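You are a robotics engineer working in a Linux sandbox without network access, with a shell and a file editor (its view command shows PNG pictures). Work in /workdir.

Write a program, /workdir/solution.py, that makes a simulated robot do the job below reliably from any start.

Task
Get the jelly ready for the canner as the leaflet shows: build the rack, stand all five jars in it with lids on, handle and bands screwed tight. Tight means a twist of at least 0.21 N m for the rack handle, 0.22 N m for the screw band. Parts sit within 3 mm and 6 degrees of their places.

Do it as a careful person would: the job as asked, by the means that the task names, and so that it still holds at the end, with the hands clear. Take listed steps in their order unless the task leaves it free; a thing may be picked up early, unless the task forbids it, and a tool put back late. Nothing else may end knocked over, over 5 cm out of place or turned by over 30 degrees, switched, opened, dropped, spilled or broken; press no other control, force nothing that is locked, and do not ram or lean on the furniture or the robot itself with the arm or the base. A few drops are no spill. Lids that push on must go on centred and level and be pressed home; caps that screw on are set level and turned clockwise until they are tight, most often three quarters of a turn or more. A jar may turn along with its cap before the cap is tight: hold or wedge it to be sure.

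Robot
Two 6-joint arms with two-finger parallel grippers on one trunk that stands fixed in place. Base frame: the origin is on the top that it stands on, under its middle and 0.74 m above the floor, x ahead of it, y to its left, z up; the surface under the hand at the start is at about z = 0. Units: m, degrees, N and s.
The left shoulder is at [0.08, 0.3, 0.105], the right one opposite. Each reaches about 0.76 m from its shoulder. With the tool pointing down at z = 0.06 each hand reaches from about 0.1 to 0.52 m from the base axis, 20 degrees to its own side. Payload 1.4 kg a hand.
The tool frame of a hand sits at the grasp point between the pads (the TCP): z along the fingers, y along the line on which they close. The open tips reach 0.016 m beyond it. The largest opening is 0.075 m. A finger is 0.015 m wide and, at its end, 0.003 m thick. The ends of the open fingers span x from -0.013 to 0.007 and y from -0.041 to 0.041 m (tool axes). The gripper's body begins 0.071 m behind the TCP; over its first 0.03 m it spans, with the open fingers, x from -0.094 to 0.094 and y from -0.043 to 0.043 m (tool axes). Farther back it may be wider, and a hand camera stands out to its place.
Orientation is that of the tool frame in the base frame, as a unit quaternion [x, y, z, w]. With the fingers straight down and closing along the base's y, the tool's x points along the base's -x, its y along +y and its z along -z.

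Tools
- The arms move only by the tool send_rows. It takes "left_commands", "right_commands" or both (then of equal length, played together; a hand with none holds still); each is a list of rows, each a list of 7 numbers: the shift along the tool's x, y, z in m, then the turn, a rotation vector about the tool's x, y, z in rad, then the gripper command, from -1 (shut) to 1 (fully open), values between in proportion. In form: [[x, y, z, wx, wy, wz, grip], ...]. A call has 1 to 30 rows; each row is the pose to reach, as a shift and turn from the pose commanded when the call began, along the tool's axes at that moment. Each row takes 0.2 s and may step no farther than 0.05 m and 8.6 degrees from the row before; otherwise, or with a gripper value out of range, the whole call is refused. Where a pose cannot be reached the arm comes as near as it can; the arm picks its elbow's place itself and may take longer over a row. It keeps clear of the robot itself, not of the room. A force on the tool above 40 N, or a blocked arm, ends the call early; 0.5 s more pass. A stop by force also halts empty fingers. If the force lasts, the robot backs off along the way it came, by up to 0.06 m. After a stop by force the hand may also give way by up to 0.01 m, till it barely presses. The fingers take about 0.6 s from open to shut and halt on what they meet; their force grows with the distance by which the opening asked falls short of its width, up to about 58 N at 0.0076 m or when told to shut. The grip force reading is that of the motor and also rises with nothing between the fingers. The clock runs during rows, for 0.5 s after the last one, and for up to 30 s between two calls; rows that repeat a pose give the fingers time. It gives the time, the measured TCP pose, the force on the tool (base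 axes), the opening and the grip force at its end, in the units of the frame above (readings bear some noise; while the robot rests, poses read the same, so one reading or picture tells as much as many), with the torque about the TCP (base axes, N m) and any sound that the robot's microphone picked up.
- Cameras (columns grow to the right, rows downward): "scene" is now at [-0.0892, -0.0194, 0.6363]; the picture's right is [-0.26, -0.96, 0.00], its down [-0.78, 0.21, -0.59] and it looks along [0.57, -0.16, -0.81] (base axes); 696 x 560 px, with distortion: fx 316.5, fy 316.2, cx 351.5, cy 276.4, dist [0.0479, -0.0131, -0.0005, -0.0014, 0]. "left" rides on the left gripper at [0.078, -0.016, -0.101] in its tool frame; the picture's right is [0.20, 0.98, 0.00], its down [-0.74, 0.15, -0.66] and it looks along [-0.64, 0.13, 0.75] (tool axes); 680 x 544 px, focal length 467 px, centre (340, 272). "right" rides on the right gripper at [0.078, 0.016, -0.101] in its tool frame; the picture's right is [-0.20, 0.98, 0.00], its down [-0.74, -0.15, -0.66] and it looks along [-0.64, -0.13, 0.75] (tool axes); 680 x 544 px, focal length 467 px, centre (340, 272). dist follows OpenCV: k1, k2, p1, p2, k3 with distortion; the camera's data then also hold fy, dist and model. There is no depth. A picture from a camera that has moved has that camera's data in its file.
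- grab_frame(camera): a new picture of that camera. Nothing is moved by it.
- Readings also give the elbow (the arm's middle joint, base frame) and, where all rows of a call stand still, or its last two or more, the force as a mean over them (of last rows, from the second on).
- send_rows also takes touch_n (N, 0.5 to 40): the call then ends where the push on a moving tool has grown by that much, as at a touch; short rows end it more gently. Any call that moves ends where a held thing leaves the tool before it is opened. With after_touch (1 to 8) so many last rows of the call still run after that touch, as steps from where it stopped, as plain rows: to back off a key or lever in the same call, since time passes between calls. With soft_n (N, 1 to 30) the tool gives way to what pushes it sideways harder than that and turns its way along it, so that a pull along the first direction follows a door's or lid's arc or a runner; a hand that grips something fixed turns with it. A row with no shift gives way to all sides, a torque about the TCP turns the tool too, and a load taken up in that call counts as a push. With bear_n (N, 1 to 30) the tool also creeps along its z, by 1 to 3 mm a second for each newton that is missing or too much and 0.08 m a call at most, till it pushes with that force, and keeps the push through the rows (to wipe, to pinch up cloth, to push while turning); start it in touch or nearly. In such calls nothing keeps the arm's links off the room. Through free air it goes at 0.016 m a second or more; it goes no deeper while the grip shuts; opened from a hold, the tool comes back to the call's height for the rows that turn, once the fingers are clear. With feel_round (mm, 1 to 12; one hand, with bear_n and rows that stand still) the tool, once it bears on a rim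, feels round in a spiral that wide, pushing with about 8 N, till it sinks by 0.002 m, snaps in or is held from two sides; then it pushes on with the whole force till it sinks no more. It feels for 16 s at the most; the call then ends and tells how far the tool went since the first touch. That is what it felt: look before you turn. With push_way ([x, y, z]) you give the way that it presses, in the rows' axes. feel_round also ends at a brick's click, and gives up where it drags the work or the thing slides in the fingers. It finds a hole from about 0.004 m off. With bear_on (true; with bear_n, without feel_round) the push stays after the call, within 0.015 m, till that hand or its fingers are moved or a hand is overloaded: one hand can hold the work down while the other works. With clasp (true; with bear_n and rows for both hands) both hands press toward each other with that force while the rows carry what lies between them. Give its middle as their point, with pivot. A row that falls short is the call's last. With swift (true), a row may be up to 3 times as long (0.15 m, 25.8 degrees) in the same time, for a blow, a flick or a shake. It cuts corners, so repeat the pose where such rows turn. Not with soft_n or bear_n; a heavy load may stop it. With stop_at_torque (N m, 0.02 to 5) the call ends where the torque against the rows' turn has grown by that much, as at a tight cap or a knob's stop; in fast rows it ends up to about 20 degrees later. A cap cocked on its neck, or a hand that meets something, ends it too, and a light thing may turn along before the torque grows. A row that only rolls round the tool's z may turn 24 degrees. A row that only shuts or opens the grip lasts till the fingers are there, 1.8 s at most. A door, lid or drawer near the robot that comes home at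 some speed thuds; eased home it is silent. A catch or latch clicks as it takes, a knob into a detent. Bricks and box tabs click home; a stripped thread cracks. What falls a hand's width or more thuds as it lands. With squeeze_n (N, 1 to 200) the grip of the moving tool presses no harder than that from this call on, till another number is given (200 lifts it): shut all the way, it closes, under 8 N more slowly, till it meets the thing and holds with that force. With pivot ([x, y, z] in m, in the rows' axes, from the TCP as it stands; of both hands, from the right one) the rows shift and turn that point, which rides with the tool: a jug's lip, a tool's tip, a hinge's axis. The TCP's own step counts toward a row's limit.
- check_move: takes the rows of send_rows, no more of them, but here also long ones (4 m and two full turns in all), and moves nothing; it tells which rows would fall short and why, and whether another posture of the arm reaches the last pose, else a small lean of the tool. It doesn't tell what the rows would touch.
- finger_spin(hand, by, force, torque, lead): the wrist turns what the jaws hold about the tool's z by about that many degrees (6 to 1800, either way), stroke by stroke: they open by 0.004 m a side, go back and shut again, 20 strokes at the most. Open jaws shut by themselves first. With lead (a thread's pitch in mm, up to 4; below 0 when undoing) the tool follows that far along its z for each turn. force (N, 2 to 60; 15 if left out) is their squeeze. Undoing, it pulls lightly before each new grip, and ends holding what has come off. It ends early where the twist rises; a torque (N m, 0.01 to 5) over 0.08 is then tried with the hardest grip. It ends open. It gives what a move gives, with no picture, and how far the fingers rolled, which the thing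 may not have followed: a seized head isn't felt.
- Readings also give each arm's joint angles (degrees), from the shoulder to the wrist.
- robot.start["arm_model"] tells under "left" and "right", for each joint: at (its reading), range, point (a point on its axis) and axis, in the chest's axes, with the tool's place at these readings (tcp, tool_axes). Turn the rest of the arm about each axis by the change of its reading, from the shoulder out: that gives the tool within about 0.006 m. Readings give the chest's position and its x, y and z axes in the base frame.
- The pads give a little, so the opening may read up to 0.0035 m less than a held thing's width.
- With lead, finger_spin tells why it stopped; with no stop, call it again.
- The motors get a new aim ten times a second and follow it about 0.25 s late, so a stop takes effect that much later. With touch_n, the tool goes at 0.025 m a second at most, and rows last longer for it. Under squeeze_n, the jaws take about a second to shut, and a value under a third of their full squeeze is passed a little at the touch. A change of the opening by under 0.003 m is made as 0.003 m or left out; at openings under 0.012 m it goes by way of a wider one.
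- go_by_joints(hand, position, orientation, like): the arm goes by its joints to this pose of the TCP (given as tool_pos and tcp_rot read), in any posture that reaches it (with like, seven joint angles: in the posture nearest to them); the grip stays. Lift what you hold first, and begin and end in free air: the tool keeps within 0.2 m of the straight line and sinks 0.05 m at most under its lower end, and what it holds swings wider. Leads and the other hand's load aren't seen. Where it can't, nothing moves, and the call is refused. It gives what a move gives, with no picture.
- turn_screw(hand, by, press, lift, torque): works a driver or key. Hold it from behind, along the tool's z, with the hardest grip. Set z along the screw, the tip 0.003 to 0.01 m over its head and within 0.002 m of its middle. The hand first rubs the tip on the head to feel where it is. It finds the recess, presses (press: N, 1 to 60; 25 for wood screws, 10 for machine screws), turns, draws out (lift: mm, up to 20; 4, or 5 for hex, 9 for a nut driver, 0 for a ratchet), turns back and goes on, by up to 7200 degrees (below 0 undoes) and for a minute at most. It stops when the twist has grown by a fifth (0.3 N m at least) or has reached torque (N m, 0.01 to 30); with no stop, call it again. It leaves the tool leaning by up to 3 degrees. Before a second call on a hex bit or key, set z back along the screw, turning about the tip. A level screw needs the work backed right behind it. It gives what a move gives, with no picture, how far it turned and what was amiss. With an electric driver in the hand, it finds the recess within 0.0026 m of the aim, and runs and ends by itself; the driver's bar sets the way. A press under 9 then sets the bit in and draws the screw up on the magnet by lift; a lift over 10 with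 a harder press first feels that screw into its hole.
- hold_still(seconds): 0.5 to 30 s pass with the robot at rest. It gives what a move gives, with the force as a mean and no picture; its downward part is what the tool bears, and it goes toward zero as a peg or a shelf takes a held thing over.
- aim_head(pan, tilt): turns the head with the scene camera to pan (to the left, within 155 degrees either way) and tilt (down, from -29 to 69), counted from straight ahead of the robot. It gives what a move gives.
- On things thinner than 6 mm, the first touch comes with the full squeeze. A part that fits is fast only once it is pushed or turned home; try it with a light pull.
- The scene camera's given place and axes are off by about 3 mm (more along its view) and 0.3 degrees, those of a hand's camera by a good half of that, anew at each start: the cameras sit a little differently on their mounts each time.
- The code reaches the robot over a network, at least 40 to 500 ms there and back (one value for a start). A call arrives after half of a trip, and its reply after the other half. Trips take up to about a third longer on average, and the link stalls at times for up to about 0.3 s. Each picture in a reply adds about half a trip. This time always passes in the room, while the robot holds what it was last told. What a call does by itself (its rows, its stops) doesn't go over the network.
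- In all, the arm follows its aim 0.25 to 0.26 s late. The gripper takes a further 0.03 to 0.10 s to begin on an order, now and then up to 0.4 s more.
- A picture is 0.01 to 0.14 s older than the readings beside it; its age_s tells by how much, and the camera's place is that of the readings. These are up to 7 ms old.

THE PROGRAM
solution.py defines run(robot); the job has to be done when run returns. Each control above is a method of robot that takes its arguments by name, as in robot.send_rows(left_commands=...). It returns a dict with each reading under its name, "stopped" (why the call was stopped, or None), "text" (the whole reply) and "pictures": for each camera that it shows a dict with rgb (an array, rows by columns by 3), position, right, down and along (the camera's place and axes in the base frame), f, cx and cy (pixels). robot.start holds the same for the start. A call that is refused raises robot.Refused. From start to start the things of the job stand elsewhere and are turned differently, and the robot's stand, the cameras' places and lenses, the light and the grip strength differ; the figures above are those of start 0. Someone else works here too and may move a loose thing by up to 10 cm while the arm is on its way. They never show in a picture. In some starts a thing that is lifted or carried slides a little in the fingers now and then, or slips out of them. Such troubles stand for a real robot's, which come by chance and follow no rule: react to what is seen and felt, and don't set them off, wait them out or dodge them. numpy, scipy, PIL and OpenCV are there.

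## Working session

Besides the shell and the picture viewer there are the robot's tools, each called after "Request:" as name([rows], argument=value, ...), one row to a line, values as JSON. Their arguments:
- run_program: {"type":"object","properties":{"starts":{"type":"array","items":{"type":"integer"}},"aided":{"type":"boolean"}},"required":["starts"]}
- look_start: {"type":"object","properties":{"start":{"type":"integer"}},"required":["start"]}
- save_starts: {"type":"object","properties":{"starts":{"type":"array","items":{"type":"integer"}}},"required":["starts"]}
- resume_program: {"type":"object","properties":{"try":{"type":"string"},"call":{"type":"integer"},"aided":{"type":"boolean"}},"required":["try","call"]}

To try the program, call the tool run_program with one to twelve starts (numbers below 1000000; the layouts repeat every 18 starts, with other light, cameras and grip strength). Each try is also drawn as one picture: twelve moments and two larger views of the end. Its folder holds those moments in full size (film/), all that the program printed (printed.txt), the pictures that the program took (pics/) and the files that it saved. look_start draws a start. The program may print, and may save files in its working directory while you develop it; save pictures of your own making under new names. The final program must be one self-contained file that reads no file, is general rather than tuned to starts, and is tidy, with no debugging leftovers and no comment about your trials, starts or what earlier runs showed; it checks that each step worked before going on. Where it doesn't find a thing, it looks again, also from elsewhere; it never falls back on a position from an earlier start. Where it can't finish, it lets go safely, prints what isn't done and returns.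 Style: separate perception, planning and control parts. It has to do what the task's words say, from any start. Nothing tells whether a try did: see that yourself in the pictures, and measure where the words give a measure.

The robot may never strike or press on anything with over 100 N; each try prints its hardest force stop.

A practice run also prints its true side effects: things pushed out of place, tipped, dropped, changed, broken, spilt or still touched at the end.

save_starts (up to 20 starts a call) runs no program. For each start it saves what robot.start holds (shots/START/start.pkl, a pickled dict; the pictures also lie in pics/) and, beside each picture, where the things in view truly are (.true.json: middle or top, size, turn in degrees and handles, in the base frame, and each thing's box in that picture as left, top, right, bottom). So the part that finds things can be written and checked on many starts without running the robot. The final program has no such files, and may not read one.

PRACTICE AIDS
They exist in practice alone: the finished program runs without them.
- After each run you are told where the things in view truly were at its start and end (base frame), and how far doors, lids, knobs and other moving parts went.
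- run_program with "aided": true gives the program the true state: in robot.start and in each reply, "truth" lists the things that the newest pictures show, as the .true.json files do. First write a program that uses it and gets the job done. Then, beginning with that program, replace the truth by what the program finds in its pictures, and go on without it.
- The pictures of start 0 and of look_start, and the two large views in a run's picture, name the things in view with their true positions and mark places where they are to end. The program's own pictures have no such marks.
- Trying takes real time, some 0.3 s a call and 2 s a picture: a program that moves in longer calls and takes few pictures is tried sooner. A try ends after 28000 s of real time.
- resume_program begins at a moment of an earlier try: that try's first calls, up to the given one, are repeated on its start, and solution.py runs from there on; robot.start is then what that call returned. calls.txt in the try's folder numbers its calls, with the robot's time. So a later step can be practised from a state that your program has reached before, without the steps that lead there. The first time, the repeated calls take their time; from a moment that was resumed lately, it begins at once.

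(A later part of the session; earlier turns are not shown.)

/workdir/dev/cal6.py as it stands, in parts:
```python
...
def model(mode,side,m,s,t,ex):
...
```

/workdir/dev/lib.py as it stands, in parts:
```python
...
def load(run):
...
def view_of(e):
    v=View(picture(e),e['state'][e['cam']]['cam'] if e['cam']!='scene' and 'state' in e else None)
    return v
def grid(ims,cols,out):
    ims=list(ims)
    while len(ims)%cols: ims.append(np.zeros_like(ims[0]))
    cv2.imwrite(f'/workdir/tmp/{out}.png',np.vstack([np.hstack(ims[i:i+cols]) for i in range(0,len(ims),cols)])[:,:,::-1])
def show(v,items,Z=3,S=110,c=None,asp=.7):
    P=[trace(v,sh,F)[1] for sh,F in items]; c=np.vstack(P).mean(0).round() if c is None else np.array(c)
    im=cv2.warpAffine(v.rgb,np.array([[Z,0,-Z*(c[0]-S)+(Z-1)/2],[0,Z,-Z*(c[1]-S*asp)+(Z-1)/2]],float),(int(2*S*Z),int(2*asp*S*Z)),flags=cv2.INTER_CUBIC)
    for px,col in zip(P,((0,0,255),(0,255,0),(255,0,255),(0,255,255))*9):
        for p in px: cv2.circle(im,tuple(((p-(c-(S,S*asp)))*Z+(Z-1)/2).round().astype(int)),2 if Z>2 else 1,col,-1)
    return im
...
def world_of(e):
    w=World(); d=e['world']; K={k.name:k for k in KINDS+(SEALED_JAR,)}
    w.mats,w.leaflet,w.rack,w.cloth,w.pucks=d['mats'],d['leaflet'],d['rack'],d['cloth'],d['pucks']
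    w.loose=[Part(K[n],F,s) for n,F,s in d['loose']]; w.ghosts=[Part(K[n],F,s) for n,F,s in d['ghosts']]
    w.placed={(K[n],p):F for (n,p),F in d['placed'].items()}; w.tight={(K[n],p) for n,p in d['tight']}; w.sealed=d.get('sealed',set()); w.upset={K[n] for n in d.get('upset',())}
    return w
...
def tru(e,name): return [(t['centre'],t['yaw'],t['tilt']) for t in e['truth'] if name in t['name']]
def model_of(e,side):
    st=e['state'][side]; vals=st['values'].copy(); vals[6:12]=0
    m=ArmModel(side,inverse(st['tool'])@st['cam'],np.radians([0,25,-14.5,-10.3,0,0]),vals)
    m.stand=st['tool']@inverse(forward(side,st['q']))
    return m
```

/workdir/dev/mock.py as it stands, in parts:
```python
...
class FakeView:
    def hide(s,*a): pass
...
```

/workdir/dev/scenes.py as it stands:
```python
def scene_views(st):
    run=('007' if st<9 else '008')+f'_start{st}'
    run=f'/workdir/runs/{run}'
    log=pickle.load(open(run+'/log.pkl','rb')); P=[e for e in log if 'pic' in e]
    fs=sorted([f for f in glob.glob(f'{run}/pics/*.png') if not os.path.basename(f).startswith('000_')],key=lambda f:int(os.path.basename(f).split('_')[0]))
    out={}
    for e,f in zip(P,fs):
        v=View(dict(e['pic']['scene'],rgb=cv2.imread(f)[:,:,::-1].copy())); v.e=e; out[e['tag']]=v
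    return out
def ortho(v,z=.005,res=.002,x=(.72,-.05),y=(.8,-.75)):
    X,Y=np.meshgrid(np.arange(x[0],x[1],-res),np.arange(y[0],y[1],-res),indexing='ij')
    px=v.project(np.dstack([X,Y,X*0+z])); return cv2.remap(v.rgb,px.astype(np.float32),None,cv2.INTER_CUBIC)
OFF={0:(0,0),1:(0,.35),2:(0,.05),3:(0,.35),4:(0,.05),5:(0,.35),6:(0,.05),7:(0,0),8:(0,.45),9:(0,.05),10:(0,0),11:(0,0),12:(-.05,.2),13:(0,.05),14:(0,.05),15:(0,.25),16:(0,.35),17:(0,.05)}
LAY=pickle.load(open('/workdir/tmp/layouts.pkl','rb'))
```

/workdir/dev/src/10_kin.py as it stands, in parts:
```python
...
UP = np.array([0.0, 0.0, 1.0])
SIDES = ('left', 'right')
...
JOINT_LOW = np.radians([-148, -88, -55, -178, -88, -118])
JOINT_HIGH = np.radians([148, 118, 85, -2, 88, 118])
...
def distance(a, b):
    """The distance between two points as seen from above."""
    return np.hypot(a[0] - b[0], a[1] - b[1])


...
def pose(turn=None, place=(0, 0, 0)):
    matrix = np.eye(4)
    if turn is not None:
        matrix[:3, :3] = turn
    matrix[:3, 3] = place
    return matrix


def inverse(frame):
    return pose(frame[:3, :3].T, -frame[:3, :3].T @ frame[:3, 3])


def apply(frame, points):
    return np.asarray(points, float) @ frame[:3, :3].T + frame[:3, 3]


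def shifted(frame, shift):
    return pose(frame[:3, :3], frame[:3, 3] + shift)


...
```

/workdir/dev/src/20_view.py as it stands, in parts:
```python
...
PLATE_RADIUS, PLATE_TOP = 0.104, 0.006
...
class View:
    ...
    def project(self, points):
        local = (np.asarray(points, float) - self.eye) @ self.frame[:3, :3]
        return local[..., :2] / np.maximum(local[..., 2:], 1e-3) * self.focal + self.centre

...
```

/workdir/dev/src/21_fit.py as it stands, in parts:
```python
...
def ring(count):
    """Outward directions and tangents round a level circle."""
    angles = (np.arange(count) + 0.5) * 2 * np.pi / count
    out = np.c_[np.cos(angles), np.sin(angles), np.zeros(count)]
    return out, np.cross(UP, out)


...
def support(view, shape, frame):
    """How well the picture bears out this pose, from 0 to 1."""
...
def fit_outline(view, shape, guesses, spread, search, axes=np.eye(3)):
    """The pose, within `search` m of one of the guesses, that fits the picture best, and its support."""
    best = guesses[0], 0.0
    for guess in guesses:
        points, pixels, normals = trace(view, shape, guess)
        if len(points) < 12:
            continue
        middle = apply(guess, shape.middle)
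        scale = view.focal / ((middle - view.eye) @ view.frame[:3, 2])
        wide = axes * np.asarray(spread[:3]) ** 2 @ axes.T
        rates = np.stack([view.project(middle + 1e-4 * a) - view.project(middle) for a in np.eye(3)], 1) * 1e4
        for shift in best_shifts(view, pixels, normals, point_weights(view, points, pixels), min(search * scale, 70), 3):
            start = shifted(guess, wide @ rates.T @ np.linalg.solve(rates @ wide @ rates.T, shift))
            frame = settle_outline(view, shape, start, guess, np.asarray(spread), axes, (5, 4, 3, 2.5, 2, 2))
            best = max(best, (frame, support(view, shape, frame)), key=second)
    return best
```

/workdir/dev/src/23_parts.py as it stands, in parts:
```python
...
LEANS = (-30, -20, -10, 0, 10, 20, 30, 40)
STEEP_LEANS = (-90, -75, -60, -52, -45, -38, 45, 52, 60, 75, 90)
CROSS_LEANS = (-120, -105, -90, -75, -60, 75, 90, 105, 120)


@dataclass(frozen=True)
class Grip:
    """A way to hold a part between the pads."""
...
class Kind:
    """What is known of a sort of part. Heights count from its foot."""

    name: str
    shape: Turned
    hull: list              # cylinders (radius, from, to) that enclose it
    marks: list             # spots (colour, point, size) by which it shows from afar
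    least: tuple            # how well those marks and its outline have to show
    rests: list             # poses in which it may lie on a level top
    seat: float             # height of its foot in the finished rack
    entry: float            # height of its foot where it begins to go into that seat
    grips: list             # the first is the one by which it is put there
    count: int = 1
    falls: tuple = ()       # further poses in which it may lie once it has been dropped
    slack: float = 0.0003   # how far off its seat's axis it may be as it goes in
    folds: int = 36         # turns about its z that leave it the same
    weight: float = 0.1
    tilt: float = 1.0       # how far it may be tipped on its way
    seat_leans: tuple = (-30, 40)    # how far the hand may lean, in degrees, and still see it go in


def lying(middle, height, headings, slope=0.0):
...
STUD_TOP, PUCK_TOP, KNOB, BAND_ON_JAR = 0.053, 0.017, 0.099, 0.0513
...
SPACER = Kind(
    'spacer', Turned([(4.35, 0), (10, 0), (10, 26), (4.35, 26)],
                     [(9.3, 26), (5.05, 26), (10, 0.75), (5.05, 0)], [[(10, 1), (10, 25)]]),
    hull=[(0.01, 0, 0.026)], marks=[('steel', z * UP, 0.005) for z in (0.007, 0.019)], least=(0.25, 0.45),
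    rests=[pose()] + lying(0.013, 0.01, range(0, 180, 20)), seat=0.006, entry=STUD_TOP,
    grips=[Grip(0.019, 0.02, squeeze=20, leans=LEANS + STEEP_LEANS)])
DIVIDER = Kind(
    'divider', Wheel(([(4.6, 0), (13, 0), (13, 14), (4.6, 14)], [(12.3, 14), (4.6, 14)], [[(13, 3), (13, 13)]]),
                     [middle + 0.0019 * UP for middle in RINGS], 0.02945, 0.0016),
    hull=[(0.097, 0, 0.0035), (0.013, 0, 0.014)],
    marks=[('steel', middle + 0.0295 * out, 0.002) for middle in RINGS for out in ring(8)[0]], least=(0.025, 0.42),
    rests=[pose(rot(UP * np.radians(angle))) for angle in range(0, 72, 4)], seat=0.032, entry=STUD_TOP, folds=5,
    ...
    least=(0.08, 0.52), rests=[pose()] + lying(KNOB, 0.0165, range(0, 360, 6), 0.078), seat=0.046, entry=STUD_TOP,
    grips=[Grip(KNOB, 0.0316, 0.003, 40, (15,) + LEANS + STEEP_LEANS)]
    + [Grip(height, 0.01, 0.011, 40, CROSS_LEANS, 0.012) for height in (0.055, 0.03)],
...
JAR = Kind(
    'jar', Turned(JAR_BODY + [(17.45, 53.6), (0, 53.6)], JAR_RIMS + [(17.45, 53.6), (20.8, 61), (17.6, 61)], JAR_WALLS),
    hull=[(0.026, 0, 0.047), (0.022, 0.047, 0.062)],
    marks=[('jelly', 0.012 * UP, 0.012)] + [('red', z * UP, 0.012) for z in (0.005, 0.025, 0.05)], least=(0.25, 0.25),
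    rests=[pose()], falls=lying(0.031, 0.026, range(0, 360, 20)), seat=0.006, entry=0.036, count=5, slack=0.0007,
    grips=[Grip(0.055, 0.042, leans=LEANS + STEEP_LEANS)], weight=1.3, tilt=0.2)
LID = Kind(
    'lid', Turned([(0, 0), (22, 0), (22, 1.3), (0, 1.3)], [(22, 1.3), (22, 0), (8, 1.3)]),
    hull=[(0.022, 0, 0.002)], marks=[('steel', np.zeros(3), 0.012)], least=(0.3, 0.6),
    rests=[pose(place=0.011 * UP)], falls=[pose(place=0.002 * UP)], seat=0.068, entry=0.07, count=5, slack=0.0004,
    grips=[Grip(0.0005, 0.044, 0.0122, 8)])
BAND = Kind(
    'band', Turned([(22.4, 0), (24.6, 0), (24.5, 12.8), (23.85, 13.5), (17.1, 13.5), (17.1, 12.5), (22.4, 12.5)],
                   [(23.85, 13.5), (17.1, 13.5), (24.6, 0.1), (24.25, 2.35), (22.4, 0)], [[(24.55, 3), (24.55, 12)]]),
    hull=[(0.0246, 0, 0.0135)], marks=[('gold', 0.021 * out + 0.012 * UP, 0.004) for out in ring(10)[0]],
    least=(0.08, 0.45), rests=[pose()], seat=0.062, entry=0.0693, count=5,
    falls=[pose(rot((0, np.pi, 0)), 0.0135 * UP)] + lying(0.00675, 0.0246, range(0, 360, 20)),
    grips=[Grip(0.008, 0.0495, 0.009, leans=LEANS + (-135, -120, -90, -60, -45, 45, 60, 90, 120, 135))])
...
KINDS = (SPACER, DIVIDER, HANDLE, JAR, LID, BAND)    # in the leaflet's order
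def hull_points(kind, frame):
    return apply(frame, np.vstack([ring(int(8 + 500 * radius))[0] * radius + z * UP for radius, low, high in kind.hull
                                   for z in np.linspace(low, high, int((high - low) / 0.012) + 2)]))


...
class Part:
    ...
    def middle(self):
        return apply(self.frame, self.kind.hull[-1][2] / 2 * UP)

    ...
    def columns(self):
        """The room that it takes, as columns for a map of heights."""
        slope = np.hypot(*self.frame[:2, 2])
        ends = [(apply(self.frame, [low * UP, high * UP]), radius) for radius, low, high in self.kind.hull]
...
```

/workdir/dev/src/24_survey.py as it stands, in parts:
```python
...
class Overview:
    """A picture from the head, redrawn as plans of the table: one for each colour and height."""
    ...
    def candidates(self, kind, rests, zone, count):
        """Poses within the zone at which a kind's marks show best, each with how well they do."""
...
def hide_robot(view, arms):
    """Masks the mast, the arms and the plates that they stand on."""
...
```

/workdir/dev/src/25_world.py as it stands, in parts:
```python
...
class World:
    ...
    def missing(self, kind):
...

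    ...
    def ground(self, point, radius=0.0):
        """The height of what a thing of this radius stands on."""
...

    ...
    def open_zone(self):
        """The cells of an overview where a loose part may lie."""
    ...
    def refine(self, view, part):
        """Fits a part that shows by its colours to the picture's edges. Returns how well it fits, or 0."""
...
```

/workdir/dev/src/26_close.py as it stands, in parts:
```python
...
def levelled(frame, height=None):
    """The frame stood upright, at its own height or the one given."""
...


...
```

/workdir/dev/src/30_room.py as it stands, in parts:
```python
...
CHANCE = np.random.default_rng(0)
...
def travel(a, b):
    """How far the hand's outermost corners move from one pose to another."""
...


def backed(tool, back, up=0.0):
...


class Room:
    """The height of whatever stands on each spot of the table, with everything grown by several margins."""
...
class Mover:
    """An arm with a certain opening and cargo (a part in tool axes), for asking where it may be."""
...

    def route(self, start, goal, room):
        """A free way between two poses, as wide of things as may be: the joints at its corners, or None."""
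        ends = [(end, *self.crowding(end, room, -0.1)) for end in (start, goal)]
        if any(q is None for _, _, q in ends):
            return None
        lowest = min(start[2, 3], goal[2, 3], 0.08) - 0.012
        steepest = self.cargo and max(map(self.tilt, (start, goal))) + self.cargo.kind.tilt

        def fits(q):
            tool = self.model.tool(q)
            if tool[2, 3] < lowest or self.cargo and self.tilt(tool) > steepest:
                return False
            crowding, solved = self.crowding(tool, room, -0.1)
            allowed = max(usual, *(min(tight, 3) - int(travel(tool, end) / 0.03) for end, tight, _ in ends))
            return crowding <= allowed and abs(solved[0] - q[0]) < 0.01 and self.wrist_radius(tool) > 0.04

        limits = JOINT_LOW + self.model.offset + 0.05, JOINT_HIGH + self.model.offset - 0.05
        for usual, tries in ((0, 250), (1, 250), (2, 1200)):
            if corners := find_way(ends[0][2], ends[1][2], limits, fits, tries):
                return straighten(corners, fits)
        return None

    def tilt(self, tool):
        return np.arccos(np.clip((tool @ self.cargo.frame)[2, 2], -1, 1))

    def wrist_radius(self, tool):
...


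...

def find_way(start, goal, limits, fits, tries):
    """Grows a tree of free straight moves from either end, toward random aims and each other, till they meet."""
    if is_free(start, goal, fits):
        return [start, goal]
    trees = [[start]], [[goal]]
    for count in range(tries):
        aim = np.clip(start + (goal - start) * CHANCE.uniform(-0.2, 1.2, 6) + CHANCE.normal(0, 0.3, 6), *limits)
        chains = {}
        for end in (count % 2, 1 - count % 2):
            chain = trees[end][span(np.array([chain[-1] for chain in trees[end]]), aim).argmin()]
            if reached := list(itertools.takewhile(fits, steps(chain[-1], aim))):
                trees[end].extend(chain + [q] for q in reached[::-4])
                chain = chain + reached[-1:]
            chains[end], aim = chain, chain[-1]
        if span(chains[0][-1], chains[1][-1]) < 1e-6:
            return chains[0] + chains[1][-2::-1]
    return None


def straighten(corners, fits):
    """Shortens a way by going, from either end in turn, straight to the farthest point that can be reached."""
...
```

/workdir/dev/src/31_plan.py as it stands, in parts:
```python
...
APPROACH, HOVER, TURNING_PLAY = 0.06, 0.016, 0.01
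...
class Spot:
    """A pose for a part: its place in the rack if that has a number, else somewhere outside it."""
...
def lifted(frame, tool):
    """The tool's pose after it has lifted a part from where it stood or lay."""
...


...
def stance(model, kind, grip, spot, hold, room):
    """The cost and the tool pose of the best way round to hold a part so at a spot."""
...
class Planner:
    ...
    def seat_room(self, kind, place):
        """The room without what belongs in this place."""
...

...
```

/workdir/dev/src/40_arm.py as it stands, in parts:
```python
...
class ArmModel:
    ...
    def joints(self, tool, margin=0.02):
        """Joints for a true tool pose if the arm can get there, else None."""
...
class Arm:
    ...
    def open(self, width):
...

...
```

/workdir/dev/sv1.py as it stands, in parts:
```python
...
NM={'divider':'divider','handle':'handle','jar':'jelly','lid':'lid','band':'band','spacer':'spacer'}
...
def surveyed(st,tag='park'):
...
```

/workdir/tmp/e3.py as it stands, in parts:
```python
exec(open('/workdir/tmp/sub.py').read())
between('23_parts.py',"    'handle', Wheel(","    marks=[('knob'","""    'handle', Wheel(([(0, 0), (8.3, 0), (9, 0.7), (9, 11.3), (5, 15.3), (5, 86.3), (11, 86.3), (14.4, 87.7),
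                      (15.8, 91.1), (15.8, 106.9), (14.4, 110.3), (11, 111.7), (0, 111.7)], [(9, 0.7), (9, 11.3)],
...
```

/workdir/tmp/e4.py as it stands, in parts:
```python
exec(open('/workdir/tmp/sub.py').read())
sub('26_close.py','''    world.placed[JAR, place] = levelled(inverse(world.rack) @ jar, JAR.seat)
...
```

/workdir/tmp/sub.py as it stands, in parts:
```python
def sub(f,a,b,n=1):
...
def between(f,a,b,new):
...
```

```bash
cd /workdir; cat dev/sv1.py | head -30; cat > tmp/a3.py <<'E'
exec(open('/workdir/dev/lib.py').read())
log,P=load('039_start21')
class A: pass
for pn in (1,17,21):
    e=P[pn]; w=world_of(P[18]); v=view_of(e)
    if e['cam']!='scene': print('hand'); continue
    arms=[]
    for side in SIDES:
        a=A(); a.side=side; a.model=model_of(e,side); a.q=e['state'][side]['q']; a.tool=e['state'][side]['tool']; arms.append(a)
    hide_robot(v,arms)
    for p in w.loose:
        if p.kind not in (LID,SPACER): v.hide(hull_points(p.kind,p.frame),2)
    v.hide(apply(w.rack, ring(20)[0] * PLATE_RADIUS + PLATE_TOP * UP), 1)
    ov=Overview(v); zone=w.open_zone()
    for kind in (LID,SPACER):
        print(pn,kind.name)
        for fr,col in ov.candidates(kind,kind.rests,zone,9):
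            p=Part(kind,shifted(fr,w.ground(fr[:3,3])*UP)); m=w.refine(v,p); print('   ',(p.middle*1e3).round(),p.upright,'%.2f %.2f'%(col,m))
    if pn==1: im=show(v,[(SPACER.shape,pose(place=(.39,.034,0)))],Z=4,S=170,c=v.project(np.array([.36,.25,0])).round(),asp=.45); grid([im],1,'o')
print(tru(P[1],'lid'),tru(P[1],'spacer'))
E
python3 tmp/a3.py
```

```text
exec(open('/workdir/dev/lib.py').read()); exec(open('/workdir/dev/scenes.py').read())
import time, types
NM={'divider':'divider','handle':'handle','jar':'jelly','lid':'lid','band':'band','spacer':'spacer'}
def fake_arms(deg): 
    out=[]
    for s,sg in (('left',1),('right',-1)):
        q=np.radians([sg*deg,10,-15,-15,0,0]); out.append(types.SimpleNamespace(side=s,q=q,tool=forward(s,q),model=ArmModel(s,camera_mount(s),q)))
    return out
def surveyed(st,tag='park'):
    v=scene_views(st)[tag]; hide_robot(v,fake_arms({'up':0,'right2':63}.get(tag,114.6))); w=World()
    if not w.find_furniture(v): return None,None,v
    return w,w.update(v),v
if __name__=='__main__':
  ims=[]
  for st in range(18):
   s=f'{st}'
   for tag in ('park','left','right'):
    t0=time.time(); w,d,v=surveyed(st,tag)
    if w is None: s+=' || none'; continue
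    s+=' || %s %.1fs cloth%d doubt %s'%(tag,time.time()-t0,len(w.cloth),[k.name for k in d])
    for p in w.loose:
        e=min(distance(p.middle,t['centre']) for t in LAY[st] if NM[p.kind.name] in t['name'])
        if e>.025 and (p.kind is not BAND or sum('band' in t['name'] for t in LAY[st])==5): s+=' %s@%.0f,%.0f'%(p.kind.name,*(p.middle[:2]-OFF[st])*1e3)
    if tag=='park': im=v.rgb.copy(); im[v.hidden>0]//=2; ims.append(im[100:420])
   print(s)
  grid(ims[10:18],2,'out')Traceback (most recent call last):
  File "/workdir/tmp/a3.py", line 9, in <module>
    a=A(); a.side=side; a.model=model_of(e,side); a.q=e['state'][side]['q']; a.tool=e['state'][side]['tool']; arms.append(a)
                                ~~~~~~~~^^^^^^^^
  File "<string>", line 42, in model_of
  File "<string>", line 1732, in __init__
ValueError: operands could not be broadcast together with shapes (0,) (3,) 
```

View /workdir/tmp/o.png

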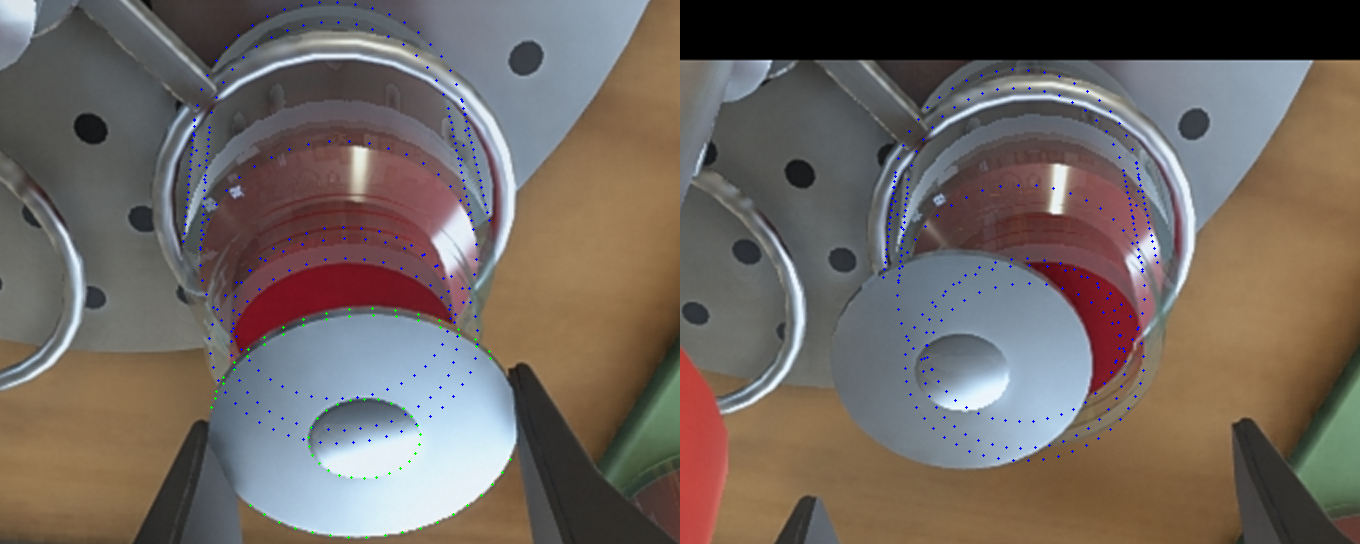

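```bash
cd /workdir; sed -i "s/vals=st\['values'\].copy(); vals\[6:12\]=0/vals=np.r_[st['values'],np.zeros(21)][:21]; vals[6:12]=0/" dev/lib.py; python3 tmp/a3.py
```

```text
1 lid
    [392.  34.  12.] True 0.58 0.71
    [246. 559.  20.] True 0.57 0.73
    [320. 470.  20.] True 0.55 0.83
    [395. 380.  20.] True 0.54 0.82
    [321. 558.  20.] True 0.53 0.84
    [320. 381.  20.] True 0.51 0.80
    [535. -20.  12.] True 0.30 0.00
    [515. 343.  20.] True 0.24 0.00
    [526. 202.  12.] True 0.14 0.00
1 spacer
    [397.  39.  10.] False 0.43 0.62
    [248. 550.  19.] False 0.32 0.49
    [298. 273.  10.] False 0.26 0.00
    [360. 293.  10.] False 0.23 0.00
    [524. -27.  13.] True 0.22 0.53
    [-29. -86.  10.] False 0.20 0.00
    [328. 547.  21.] True 0.20 0.59
    [415. 375.  18.] False 0.19 0.49
    [319. 456.  18.] False 0.19 0.54
hand
21 lid
    [392.  34.  12.] True 0.59 0.76
    [246. 559.  20.] True 0.57 0.71
    [320. 470.  20.] True 0.55 0.82
    [395. 380.  20.] True 0.54 0.82
    [320. 558.  20.] True 0.53 0.86
    [320. 381.  20.] True 0.51 0.80
    [539. -16.  12.] True 0.30 0.00
    [515. 344.  20.] True 0.24 0.00
    [526. 201.  12.] True 0.14 0.00
21 spacer
    [394.  39.  10.] False 0.43 0.60
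    [249. 549.  19.] False 0.31 0.49
    [299. 272.  10.] False 0.26 0.00
    [524. -27.  13.] True 0.23 0.54
    [359. 292.  10.] False 0.22 0.00
    [324. 542.  21.] True 0.20 0.55
    [414. 378.  21.] True 0.20 0.00
    [322. 457.  19.] False 0.19 0.56
    [-30. -83.  10.] False 0.19 0.00
[([0.397, 0.377, 0.019], -90.0, 0), ([0.322, 0.553, 0.019], -90.0, 0), ([0.322, 0.465, 0.019], -90.0, 0), ([0.322, 0.377, 0.019], -90.0, 0), ([0.247, 0.553, 0.019], -90.0, 0)] [([0.398, 0.04, 0.009], 7.0, 90)]
```

View /workdir/tmp/o.png

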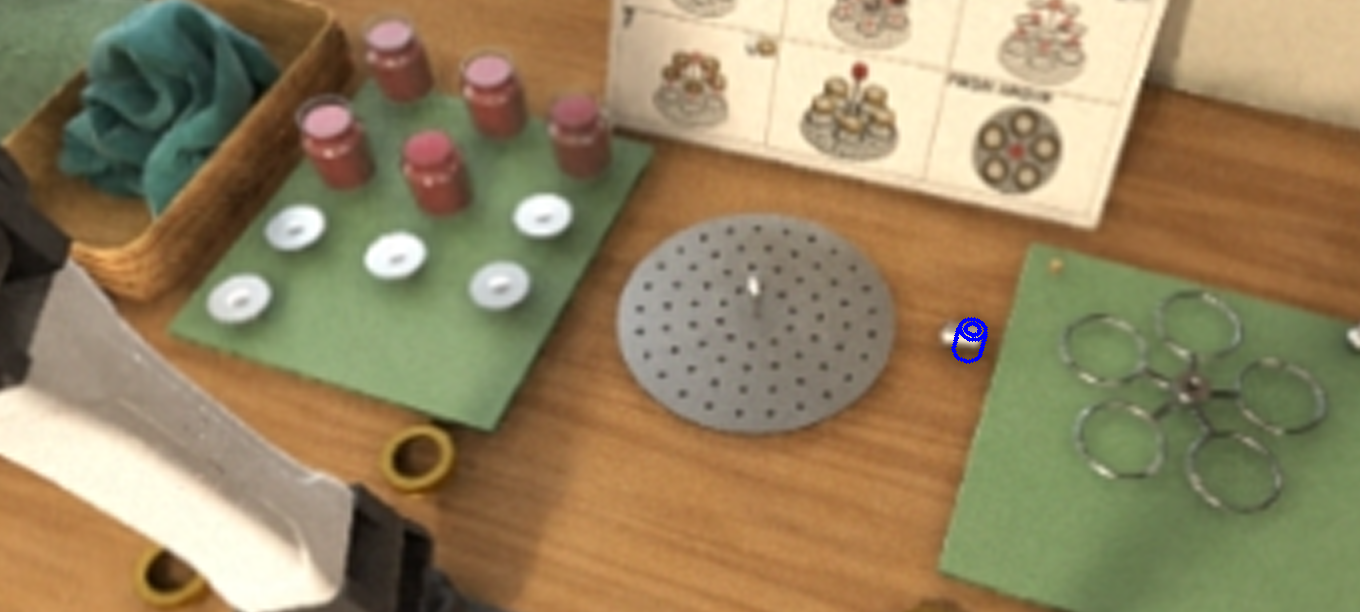

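```bash
cd /workdir; for f in $(grep -l "left the tool\|has slipped" runs/03[0-9]*/notes.txt runs/040*/notes.txt); do echo "== $f"; grep -B4 -E "stopped stopped.*left the tool|has slipped" $f | sed -e 's/  */ /g' | cut -c1-135; done; grep -hE "in hand" runs/039*/notes.txt runs/040*/notes.txt | awk -F'moved=\\(' '{split($2,a,/[ |)]/); if (a[1]^2+a[3]^2>9 || a[5]^2>16) print}' | sed -e 's/  */ /g' | cut -c1-100 | head -40
```

```text
== runs/037_start1/notes.txt
 361 #197 p42 locate handle fit=0.72 (152,184,14.8 t89) moved=(0.9 -0.8 -0.5|0.3 -0.3 0.3) T[han -5,+2 z-13 y-47 t85]
 363 #198 p42 at miss=(-0.8 0.1 -0.5|-0.1 0.5 -0.2)
 365 #199 p42 shut width=30.70
 367 #200 p42 go legs=[35] (233,-13,131.9 t101)
 369 #201 p42 stopped stopped in row 6 (left hand): the held thing left the tool; the commanded pose is now the measured one force=[1.5
--
 2349 #1345 p218 at miss=(-0.2 -0.4 -0.0|-0.1 0.1 0.1)
 2351 #1346 p218 shut width=48.10
 2353 #1348 p219 follows fits=[0.49 0.47]
 2356 #1349 p219 go legs=[12, 19, 34] (174,37,195.6 t141)
 2361 #1351 p219 stopped stopped in row 11 (left hand): the held thing left the tool; the commanded pose is now the measured one force=
== runs/037_start2/notes.txt
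 157 #86 p26 locate divider fit=0.75 (386,-418,9.0 t0) moved=(0.4 -0.6 0.0|-0.3 0.2 -0.1) T[div +10,+2 z8 y-90 t0]
 159 #87 p26 at miss=(0.2 -0.4 -0.0|-0.1 0.3 -0.1)
 161 #88 p26 shut width=25.20
 162 #89 p26 go legs=[5, 36] (344,-130,89.5 t177)
 165 #90 p26 stopped stopped in row 4 (right hand): the held thing left the tool; the commanded pose is now the measured one force=[0.4
== runs/039_start18/notes.txt
 609 #292 p61 go legs=[77, 22] (440,84,115.1 t140)
 618 #295 p62 locate jar fit=0.75 (471,118,13.4 t0) moved=(-2.8 5.7 5.4|0.5 -0.1 -0.0) T[jel +1,-3 z8 y-90 t0]
 618 #295 p62 go legs=[5] (452,103,97.5 t140)
 621 #297 p63 locate jar fit=0.68 (471,119,13.8 t0) moved=(0.0 0.4 0.4|0.4 0.2 0.0) T[jel +1,-3 z8 y-90 t0]
 628 #300 p63 stopped stopped in row 1 (right hand): the held thing left the tool; the commanded pose is now the measured one force=[0.
== runs/039_start32/notes.txt
 526 #286 p58 go legs=[6] (392,150,99.3 t160)
 528 #288 p59 locate jar fit=0.69 (398,161,8.2 t0) moved=(1.1 -0.6 -0.4|0.3 -0.1 0.0) T[jel -0,+4 z8 y-90 t0]
 531 #290 p59 shut width=42.40 miss=(-0.1 0.6 0.9|0.2 0.1 -0.1) moved=(-0.2 0.6 0.3|0.3 -0.1 -0.2)
 533 #291 p59 go legs=[19, 31] (392,-72,115.7 t159)
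 536 #292 p59 stopped stopped in row 8 (left hand): the held thing left the tool; the commanded pose is now the measured one force=[1.8
--
 1477 #772 p180 wring deg=30.00 felt=[0.48 0.11] idle=[-0.05 -0.03] force=[-2.7 -0.8 -0.2 0.4 1.4 0.0] w=[48.9 51.5] T[ban +18,-31 z80 
 1478 #773 p180 wring deg=33.00 felt=[0.62 0.31] idle=[-0.05 -0.03] force=[0.90 -0.30 -0.80 0.50 0.40 -0.30] w=[48.9 51.5] T[ban +18,-3
 1485 #778 p180 wring deg=3.00 felt=[0.09 0.04] idle=[0.13 -0.14] force=[-0.70 -0.60 0.70 0.40 2.00 -0.30] w=[48.6 51.2] T[ban +12,-29 
 1486 #779 p180 wring deg=6.00 felt=[0.02 0.10] idle=[0.13 -0.14] force=[-0.80 -0.70 0.10 -0.50 0.80 -0.30] w=[48.4 51.2] T[ban +12,-29
 1488 #780 p180 stopped stopped in row 1 (right hand): the held thing left the tool; the commanded pose is now the measured one force=[
--
 1558 #800 p184 go legs=[12] (213,-171,56.2 t140)
 1562 #802 p185 locate sealed jar fit=0.55 (195,-92,24.4 t88) moved=(-0.1 1.4 -0.1|-0.3 -0.2 -0.6) T[jel +7,+3 z-11 y-155 t90]
 1568 #804 p185 shut width=49.10 miss=(-1.1 -1.5 -0.5|-0.4 0.6 0.1) moved=(1.1 0.8 0.3|-0.0 -0.6 -0.4)
 1570 #805 p185 go legs=[28, 7, 41] (278,-343,97.0 t123)
 1574 #806 p185 stopped stopped in row 11 (right hand): the held thing left the tool; the commanded pose is now the measured one force=
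== runs/039_start48/notes.txt
 1914 #1063 p198 wring deg=6.00 felt=[0.03 0.12] idle=[-0.09 0.00] force=[1.40 2.00 -0.50 -1.10 0.90 0.90] w=[44.8 50.5] T[ban +34,+114
 1915 #1064 p198 wring deg=9.00 felt=[0.10 0.05] idle=[-0.09 0.00] force=[1.30 1.70 0.00 -1.00 1.10 0.20] w=[44.3 50.5] T[ban +34,+114 
 1916 #1065 p198 wring deg=12.00 felt=[0.18 0.03] idle=[-0.09 0.00] force=[2.6 1.0 0.1 -1.9 1.1 -0.4] w=[43.9 50.5] T[ban +34,+114 z57 
 1917 #1066 p198 wring deg=15.00 felt=[0.31 0.08] idle=[-0.09 0.00] force=[0.70 -0.60 0.60 -0.20 1.40 -0.50] w=[43.3 50.5] T[ban +34,+1
 1918 #1067 p198 stopped stopped in row 1 (right hand): the held thing left the tool; the commanded pose is now the measured one force=
 248 #109 p36 in hand handle fit=0.52 moved=(2.5 -1.1 -2.1|0.9 0.4 -0.2)
 254 #113 p38 in hand handle fit=0.54 moved=(-5.0 -0.9 0.9|0.4 -2.8 -0.1)
 277 #125 p40 in hand handle fit=0.53 moved=(-5.3 -0.8 1.6|0.5 -2.9 -0.1)
 1452 #814 p184 in hand band fit=0.74 moved=(0.2 -0.1 -0.8|0.2 4.2 -0.0)
 207 #97 p40 in hand spacer fit=0.84 moved=(2.2 0.2 1.9|0.2 5.2 0.2)
 326 #167 p55 in hand handle fit=0.78 moved=(1.7 1.8 -5.7|-0.2 3.1 0.8)
 353 #185 p59 in hand handle fit=0.51 moved=(3.6 0.4 0.6|-0.4 1.0 0.1)
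 353 #185 p59 in hand handle fit=0.52 moved=(6.4 1.2 -9.4|-1.5 9.5 0.4)
 355 #187 p60 in hand handle fit=0.46 moved=(-1.2 0.0 4.1|-0.2 -3.1 0.1)
 355 #187 p60 in hand handle fit=0.55 moved=(-6.8 -1.0 7.2|1.3 -11.8 -0.3)
 372 #198 p62 in hand handle fit=0.61 moved=(8.0 1.5 -0.9|-0.7 4.7 0.1)
 378 #202 p63 in hand handle fit=0.61 moved=(-7.9 -1.4 0.8|0.7 -4.8 -0.1)
 390 #210 p65 in hand handle fit=0.65 moved=(7.5 1.3 -0.7|-0.6 4.4 0.1)
 396 #214 p66 in hand handle fit=0.60 moved=(-7.5 -1.3 0.8|0.5 -4.4 -0.1)
 416 #227 p68 in hand handle fit=0.62 moved=(7.1 1.4 -0.6|-0.7 4.3 0.1)
 422 #231 p69 in hand handle fit=0.60 moved=(-7.1 -1.3 0.5|0.6 -4.3 -0.1)
 434 #239 p71 in hand handle fit=0.63 moved=(6.6 1.3 -0.4|-0.6 4.0 0.1)
 1152 #628 p137 in hand band fit=0.29 moved=(-2.7 -0.7 -4.0|0.1 -2.5 0.0)
 1152 #628 p137 in hand band fit=0.43 moved=(-0.8 -0.6 -20.1|0.0 -18.1 0.0)
 1577 #837 p186 in hand sealed jar fit=0.34 moved=(8.5 1.9 2.0|-1.3 5.0 0.3)
 1577 #837 p186 in hand sealed jar fit=0.50 moved=(8.4 0.0 8.3|0.1 -0.1 -0.0)
 1580 #839 p187 in hand sealed jar fit=0.65 moved=(3.5 1.8 -2.4|-1.6 2.6 0.3)
 1976 #1064 p234 in hand sealed jar fit=0.35 moved=(7.9 1.5 0.8|-1.1 5.9 0.2)
 1976 #1064 p234 in hand sealed jar fit=0.49 moved=(6.5 1.3 6.3|-0.6 0.3 0.1)
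 3282 #1701 p464 in hand band fit=0.76 moved=(-0.7 0.5 1.0|0.2 -4.3 0.1)
 1294 #654 p161 in hand sealed jar fit=0.71 moved=(5.9 -1.0 2.4|0.9 0.9 0.0)
 155 #80 p26 in hand divider fit=0.52 moved=(0.2 0.2 1.2|0.3 -4.2 0.1)
 156 #82 p27 in hand divider fit=0.60 moved=(0.3 -0.5 -0.8|0.6 4.3 -0.1)
 976 #554 p122 in hand lid fit=0.41 moved=(4.1 -0.3 2.5|-0.0 -3.6 -0.0)
 976 #554 p122 in hand lid fit=0.74 moved=(-0.1 -0.2 1.1|-0.3 16.7 -0.0)
 1173 #658 p151 in hand lid fit=0.75 moved=(0.4 0.1 -1.7|-0.2 -5.2 -0.1)
 1186 #666 p152 in hand lid fit=0.58 moved=(1.0 0.3 -2.0|-0.1 -4.6 -0.1)
 1186 #666 p152 in hand lid fit=0.58 moved=(1.7 0.2 -2.7|-0.2 -9.7 -0.2)
 1188 #668 p153 in hand lid fit=0.60 moved=(-0.4 0.0 -0.0|-0.0 5.0 -0.0)
 1188 #668 p153 in hand lid fit=0.60 moved=(-0.6 -0.1 -0.0|-0.0 10.1 -0.0)
 1190 #670 p154 in hand lid fit=0.58 moved=(0.4 0.1 -0.1|-0.1 -4.4 -0.0)
 1192 #672 p155 in hand lid fit=0.58 moved=(0.3 -0.1 -0.0|-0.1 -4.4 -0.0)
 1200 #678 p157 in hand lid fit=0.72 moved=(-0.3 -0.3 0.1|-0.1 4.3 -0.1)
 1648 #892 p226 in hand band fit=0.75 moved=(-0.9 -0.1 0.2|0.7 -5.0 0.2)
 1931 #1061 p250 in hand sealed jar fit=0.47 moved=(8.3 0.5 4.0|-0.8 4.1 0.2)
```

```bash
cd /workdir; cp -r dev/src dev/src_040; cat tmp/sub.py; cat > tmp/e1.py <<'E'
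exec(open('/workdir/tmp/sub.py').read())
# --- fitting
sub('21_fit','''    """The pose, within `search` m of one of the guesses, that fits the picture best, and its support."""
    best = guesses[0], 0.0
''','''    """The pose, within `search` m of one of the guesses, that fits the picture best, and its support.

    The first guess is the likeliest one, and wins where another is barely better."""
    best = 0.0, guesses[0], 0.0
''')
sub('21_fit','''            best = max(best, (frame, support(view, shape, frame)), key=second)
    return best
''','''            fit = support(view, shape, frame)
            best = max(best, (fit + 0.02 * (guess is guesses[0]), frame, fit), key=first)
    return best[1:]
''')
# --- parts
sub('23_parts','''Grip(KNOB, 0.0316, 0.003, 40, (15,) + LEANS + STEEP_LEANS)]''','''Grip(KNOB, 0.0316, 0.003, 40, KNOB_LEANS)]''')
sub('23_parts','''CROSS_LEANS = (-120, -105, -90, -75, -60, 75, 90, 105, 120)
''','''CROSS_LEANS = (-120, -105, -90, -75, -60, 75, 90, 105, 120)
KNOB_LEANS = (-90, -75, -60, -10, 0, 10, 15, 20, 30, 40, 45, 52, 60, 75, 90)    # at which the knob doesn't hide the rod
''')
sub('23_parts','''    seat_leans: tuple = (-30, 40)    # how far the hand may lean, in degrees, and still see it go in
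''','''    seat_leans: tuple = (-30, 40)    # how far the hand may lean, in degrees, and still see it go in
    fussy: float = 1.5      # how much a lean counts against a grasp there
''')
sub('23_parts','''marks=[('steel', np.zeros(3), 0.012)], least=(0.3, 0.6),''','''marks=[('steel', 0.012 * out, 0.009) for out in ring(6)[0]], least=(0.15, 0.6),''')
sub('23_parts','''    grips=[Grip(0.0005, 0.044, 0.0122, 8)])''','''    grips=[Grip(0.0005, 0.044, 0.0122, 8)], seat_leans=(-20, 40), fussy=3)''')
sub('23_parts','''entry=0.0693, count=5,
''','''entry=0.0693, count=5, seat_leans=(-20, 40), fussy=3,
''')
# --- routes
between('30_room','    def route(self, start, goal, room):','    def tilt(self, tool):','''    def cleared(self, tool, room):
        """This pose, or the first one above it that is free if the arm seems to touch something there."""
        poses = (backed(tool, 0, rise) for rise in np.arange(0, 0.06, 0.01))
        return next((raised for raised in poses if self.crowding(raised, room, -0.1)[0] < len(room.MARGINS)), tool)

    def route(self, start, goal, room):
        """A free way between two poses, as wide of things as may be: the joints at its corners, or None."""
        out = self.cleared(start, room)
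        ends = [(end, *self.crowding(end, room, -0.1)) for end in (out, goal)]
        if any(q is None for _, _, q in ends):
            return None
        lowest = min(start[2, 3], goal[2, 3], 0.08) - 0.012
        steepest = max(map(self.tilt, (start, goal))) + (self.cargo.kind.tilt if self.cargo else 1)
        a, b = ends[0][2], ends[1][2]

        def fits(q):
            tool = self.model.tool(q)
            if tool[2, 3] < lowest or self.tilt(tool) > steepest:
                return False
            crowding, solved = self.crowding(tool, room, -0.1)
            allowed = max(usual, *(min(tight, 3) - int(travel(tool, end) / 0.03) for end, tight, _ in ends))
            return crowding <= allowed and abs(solved[0] - q[0]) < 0.01 and self.wrist_radius(tool) > 0.04

        def random_aim():
            q = a + (b - a) * CHANCE.uniform(-0.2, 1.2, 6) + CHANCE.normal(0, 0.3, 6)
            if self.tilt(tool := self.model.tool(q)) > steepest:
                righted = self.model.joints(levelled(levelled(tool @ self.cargo.frame)) @ inverse(self.cargo.frame))
                q = q if righted is None else righted
            return np.clip(q, JOINT_LOW + self.model.offset + 0.05, JOINT_HIGH + self.model.offset - 0.05)

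        for usual, tries in ((0, 250), (1, 250), (2, 2000)):
            if corners := find_way(a, b, random_aim, fits, tries):
                return [self.crowding(start, room, -0.1)[1]] * (out[2, 3] > start[2, 3]) + straighten(corners, fits)
        return None

''')
sub('30_room','''        return np.arccos(np.clip((tool @ self.cargo.frame)[2, 2], -1, 1))''','''        return np.arccos(np.clip((tool @ self.cargo.frame)[2, 2], -1, 1)) if self.cargo else 0''')
sub('30_room','def find_way(start, goal, limits, fits, tries):','def find_way(start, goal, random_aim, fits, tries):')
sub('30_room','''        aim = np.clip(start + (goal - start) * CHANCE.uniform(-0.2, 1.2, 6) + CHANCE.normal(0, 0.3, 6), *limits)
        chains = {}
''','''        aim, chains = random_aim(), {}
''')
E
python3 tmp/e1.py; cat > tmp/a1.py <<'E'
exec(open('/workdir/dev/lib.py').read())
import time
for run,pn,kind,place,lean in (('040_start11',53,JAR,0,-30),('040_start0',37,JAR,4,-30),('040_start12',23,DIVIDER,0,0)):
    log,P=load(run)
    e=P[pn]; w=world_of(e); st=e['state']['right']; m=model_of(e,'right')
    part=min([p for p in w.loose if p.kind is kind],key=lambda p:distance(p.middle,st['tool'][:3,3]))
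    tool=backed(st['tool'],-0.03); w.loose.remove(part)
    cargo=Part(kind,inverse(tool)@part.frame); grip=kind.grips[0]
    start=lifted(part.frame,tool)
    pl=Planner(w,{'right':m},Counter()); room=pl.seat_room(kind,place)
    seat=w.rack@w.seat(kind,place)
    cost,t2=stance(m,kind,grip,Spot(seat,place),inverse(cargo.frame),room)
    goal=backed(t2,0,kind.entry-kind.seat+HOVER)
    mv=Mover(m,grip.width,cargo); R=Room(w.columns())
    print(run,cost,[ (c,np.degrees(q).round()) for c,q in (mv.crowding(x,R,-.1) for x in (start,goal))])
    for k in range(3):
        t=time.time(); r=mv.route(start,goal,R); print(r and len(r),time.time()-t)
E
python3 tmp/a1.py; python3 tmp/a3.py | grep -A8 "^1 lid"
```

```text
def sub(f,a,b,n=1):
    p='/workdir/dev/src/'+f if not f.startswith('/') else f; s=open(p).read(); assert s.count(a)>=1,(f,a); open(p,'w').write(s.replace(a,b) if n==0 else s.replace(a,b,n))
def between(f,a,b,new):
    p='/workdir/dev/src/'+f if not f.startswith('/') else f; s=open(p).read(); i=s.index(a); j=s.index(b,i+1) if b else len(s); open(p,'w').write(s[:i]+new+s[j:])
040_start11 0.5647108637541869 [(0, array([  65.,   50.,  -39.,  -19.,   28., -108.])), (0, array([  2.,  28.,  -7., -12., -29.,  74.]))]
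None 0.9160778522491455
None 0.5596494674682617
None 0.6394004821777344
040_start0 0.4104095802503184 [(0, array([  62.,   50.,  -39.,  -21.,   27., -110.])), (0, array([-10.,  25.,  -0.,  -9., -27.,  61.]))]
None 0.8198795318603516
None 0.966423749923706
None 0.8891937732696533
040_start12 0.9722889537450419 [(4, array([  3.,  15.,  13., -28.,   0.,  15.])), (0, array([ 48.,  34., -21., -12.,  -1.,  60.]))]
None 3.4844329357147217
None 3.622457981109619
None 3.597346067428589
1 lid
    [392.  34.  12.] True 0.58 0.71
    [246. 559.  20.] True 0.57 0.73
    [320. 470.  20.] True 0.55 0.83
    [395. 380.  20.] True 0.54 0.82
    [321. 558.  20.] True 0.53 0.84
    [320. 381.  20.] True 0.51 0.80
    [535. -20.  12.] True 0.30 0.00
    [515. 343.  20.] True 0.24 0.00Traceback (most recent call last):
  File "/workdir/tmp/e1.py", line 3, in <module>
    sub('21_fit','''    """The pose, within `search` m of one of the guesses, that fits the picture best, and its support."""
    ~~~^^^^^^^^^^^^^^^^^^^^^^^^^^^^^^^^^^^^^^^^^^^^^^^^^^^^^^^^^^^^^^^^^^^^^^^^^^^^^^^^^^^^^^^^^^^^^^^^^^^^^^^^^^^^^^^^^^^^^^
        best = guesses[0], 0.0
        ^^^^^^^^^^^^^^^^^^^^^^
    ...<3 lines>...
        best = 0.0, guesses[0], 0.0
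        ^^^^^^^^^^^^^^^^^^^^^^^^^^^
    ''')
    ^^^^
  File "<string>", line 2, in sub
FileNotFoundError: [Errno 2] No such file or directory: '/workdir/dev/src/21_fit'
```

```bash
cd /workdir; sed -i "s|p='/workdir/dev/src/'+f if not f.startswith('/') else f;|p='/workdir/dev/src/'+f.replace('.py','')+'.py' if not f.startswith('/') else f;|" tmp/sub.py; python3 tmp/e1.py && python3 tmp/a1.py; python3 tmp/a3.py | grep -A8 "^1 lid"
```

```text
040_start11 0.5647108637541869 [(0, array([  65.,   50.,  -39.,  -19.,   28., -108.])), (0, array([  2.,  28.,  -7., -12., -29.,  74.]))]
None 2.3177199363708496
1 lid
    [320. 470.  20.] True 0.40 0.83
    [395. 380.  20.] True 0.39 0.82
    [246. 559.  20.] True 0.39 0.73
    [321. 558.  20.] True 0.38 0.84
    [320. 381.  20.] True 0.37 0.80
    [392.  34.  12.] True 0.34 0.71
    [534. -17.  12.] True 0.15 0.00
    [ -31. -244.   12.] True 0.12 0.00Traceback (most recent call last):
  File "/workdir/tmp/a1.py", line 17, in <module>
    t=time.time(); r=mv.route(start,goal,R); print(r and len(r),time.time()-t)
                     ~~~~~~~~^^^^^^^^^^^^^^
  File "<string>", line 1392, in route
TypeError: can't multiply sequence by non-int of type 'numpy.bool'
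```

```bash
cd /workdir; cat > tmp/e1.py <<'E'
exec(open('/workdir/tmp/sub.py').read())
sub('23_parts','''marks=[('steel', 0.012 * out, 0.009) for out in ring(6)[0]], least=(0.15, 0.6),''','''marks=[('steel', 0.017 * out, 0.008) for out in ring(8)[0]], least=(0.08, 0.6),''')
sub('30_room','''        steepest = max(map(self.tilt, (start, goal))) + (self.cargo.kind.tilt if self.cargo else 1)
        a, b = ends[0][2], ends[1][2]
''','''        steepest = self.cargo and max(map(self.tilt, (start, goal)))
''')
sub('30_room','''self.tilt(tool) > steepest:
                return False''','''self.cargo and self.tilt(tool) > steepest + (1 + usual) * self.cargo.kind.tilt:
                return False''')
between('30_room','        def random_aim():','        return None\n\n    def tilt','''        limits = JOINT_LOW + self.model.offset + 0.05, JOINT_HIGH + self.model.offset - 0.05
        for usual, tries in ((0, 250), (1, 250), (2, 1200)):
            if corners := find_way(ends[0][2], ends[1][2], limits, fits, tries):
                rise = [self.crowding(start, room, -0.1)[1]] if out[2, 3] > start[2, 3] else []
                return rise + straighten(corners, fits)
''')
sub('30_room',''' if self.cargo else 0
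''','''
''')
sub('30_room','def find_way(start, goal, random_aim, fits, tries):','def find_way(start, goal, limits, fits, tries):')
sub('30_room','''        aim, chains = random_aim(), {}
''','''        aim = np.clip(start + (goal - start) * CHANCE.uniform(-0.2, 1.2, 6) + CHANCE.normal(0, 0.3, 6), *limits)
        chains = {}
''')
E
python3 tmp/e1.py && python3 tmp/a1.py; python3 tmp/a3.py | grep -A8 "^1 lid"
```

```text
040_start11 0.5647108637541869 [(0, array([  65.,   50.,  -39.,  -19.,   28., -108.])), (0, array([  2.,  28.,  -7., -12., -29.,  74.]))]
5 1.0773909091949463
4 0.8247470855712891
4 0.7031915187835693
040_start0 0.4104095802503184 [(0, array([  62.,   50.,  -39.,  -21.,   27., -110.])), (0, array([-10.,  25.,  -0.,  -9., -27.,  61.]))]
4 0.7793188095092773
4 0.6687302589416504
3 0.7744503021240234
040_start12 0.9722889537450419 [(4, array([  3.,  15.,  13., -28.,   0.,  15.])), (0, array([ 48.,  34., -21., -12.,  -1.,  60.]))]
4 0.14580750465393066
4 0.13172101974487305
4 0.1626746654510498
1 lid
    [320. 470.  20.] True 0.32 0.83
    [395. 380.  20.] True 0.31 0.82
    [321. 558.  20.] True 0.30 0.84
    [320. 381.  20.] True 0.29 0.80
    [246. 559.  20.] True 0.20 0.73
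    [ -31. -244.   12.] True 0.13 0.00
    [384.  34.  12.] True 0.12 0.00
    [ -38. -148.   12.] True 0.12 0.00
```

```bash
cd /workdir; cat > tmp/e1.py <<'E'
exec(open('/workdir/tmp/sub.py').read())
sub('30_room','(1 + usual) * self.cargo.kind.tilt','sway * self.cargo.kind.tilt')
sub('30_room','for usual, tries in ((0, 250), (1, 250), (2, 1200)):','for usual, sway, tries in ((0, 1, 200), (0, 2.5, 200), (1, 2.5, 250), (2, 3, 1200)):')
E
python3 tmp/e1.py && python3 tmp/a1.py; cat > dev/sv2.py <<'E'
__name__='x'; import sys; sys.modules['x']=sys.modules['__main__']; exec(open('/workdir/dev/sv1.py').read())
for st in range(18):
   s=f'{st}'
   for tag in ('park','left','right'):
    t0=time.time(); w,d,v=surveyed(st,tag)
    if w is None: s+=' || none'; continue
    s+=' || '+''.join(k.name[0]*w.missing(k) for k in KINDS if k is not BAND)
    for p in w.loose:
        e=min(distance(p.middle,t['centre']) for t in LAY[st] if NM[p.kind.name] in t['name'])
        if e>.025 and (p.kind is not BAND or sum('band' in t['name'] for t in LAY[st])==5): s+=' %s@%.0f,%.0f'%(p.kind.name,*(p.middle[:2]-OFF[st])*1e3)
   print(s,flush=True)
E
python3 dev/sv2.py
```

```text
040_start11 0.5647108637541869 [(0, array([  65.,   50.,  -39.,  -19.,   28., -108.])), (0, array([  2.,  28.,  -7., -12., -29.,  74.]))]
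3 0.7539756298065186
5 0.8585116863250732
5 0.648082971572876
040_start0 0.4104095802503184 [(0, array([  62.,   50.,  -39.,  -21.,   27., -110.])), (0, array([-10.,  25.,  -0.,  -9., -27.,  61.]))]
6 0.6465268135070801
5 0.7750868797302246
5 1.0041916370391846
040_start12 0.9722889537450419 [(4, array([  3.,  15.,  13., -28.,   0.,  15.])), (0, array([ 48.,  34., -21., -12.,  -1.,  60.]))]
4 0.19250106811523438
4 0.13948822021484375
4 0.12788057327270508
0 ||  || dh spacer@288,656 || 
1 ||  ||  || hjl jar@447,-635 spacer@389,-608
2 ||  || h || 
3 ||  ||  || jl
4 ||  || h || 
5 ||  ||  || jl
6 ||  || none || 
7 ||  spacer@526,-225 || dh spacer@531,-226 ||  spacer@525,-222
8 || l || jl || none
9 ||  || h || 
10 ||  || hl || 
11 ||  || h || 
12 ||  ||  ||  jar@495,219
13 ||  || h || 
14 ||  || h || 
15 ||  ||  || none
16 || l ||  || hjl jar@320,-633
17 ||  || h || 
```

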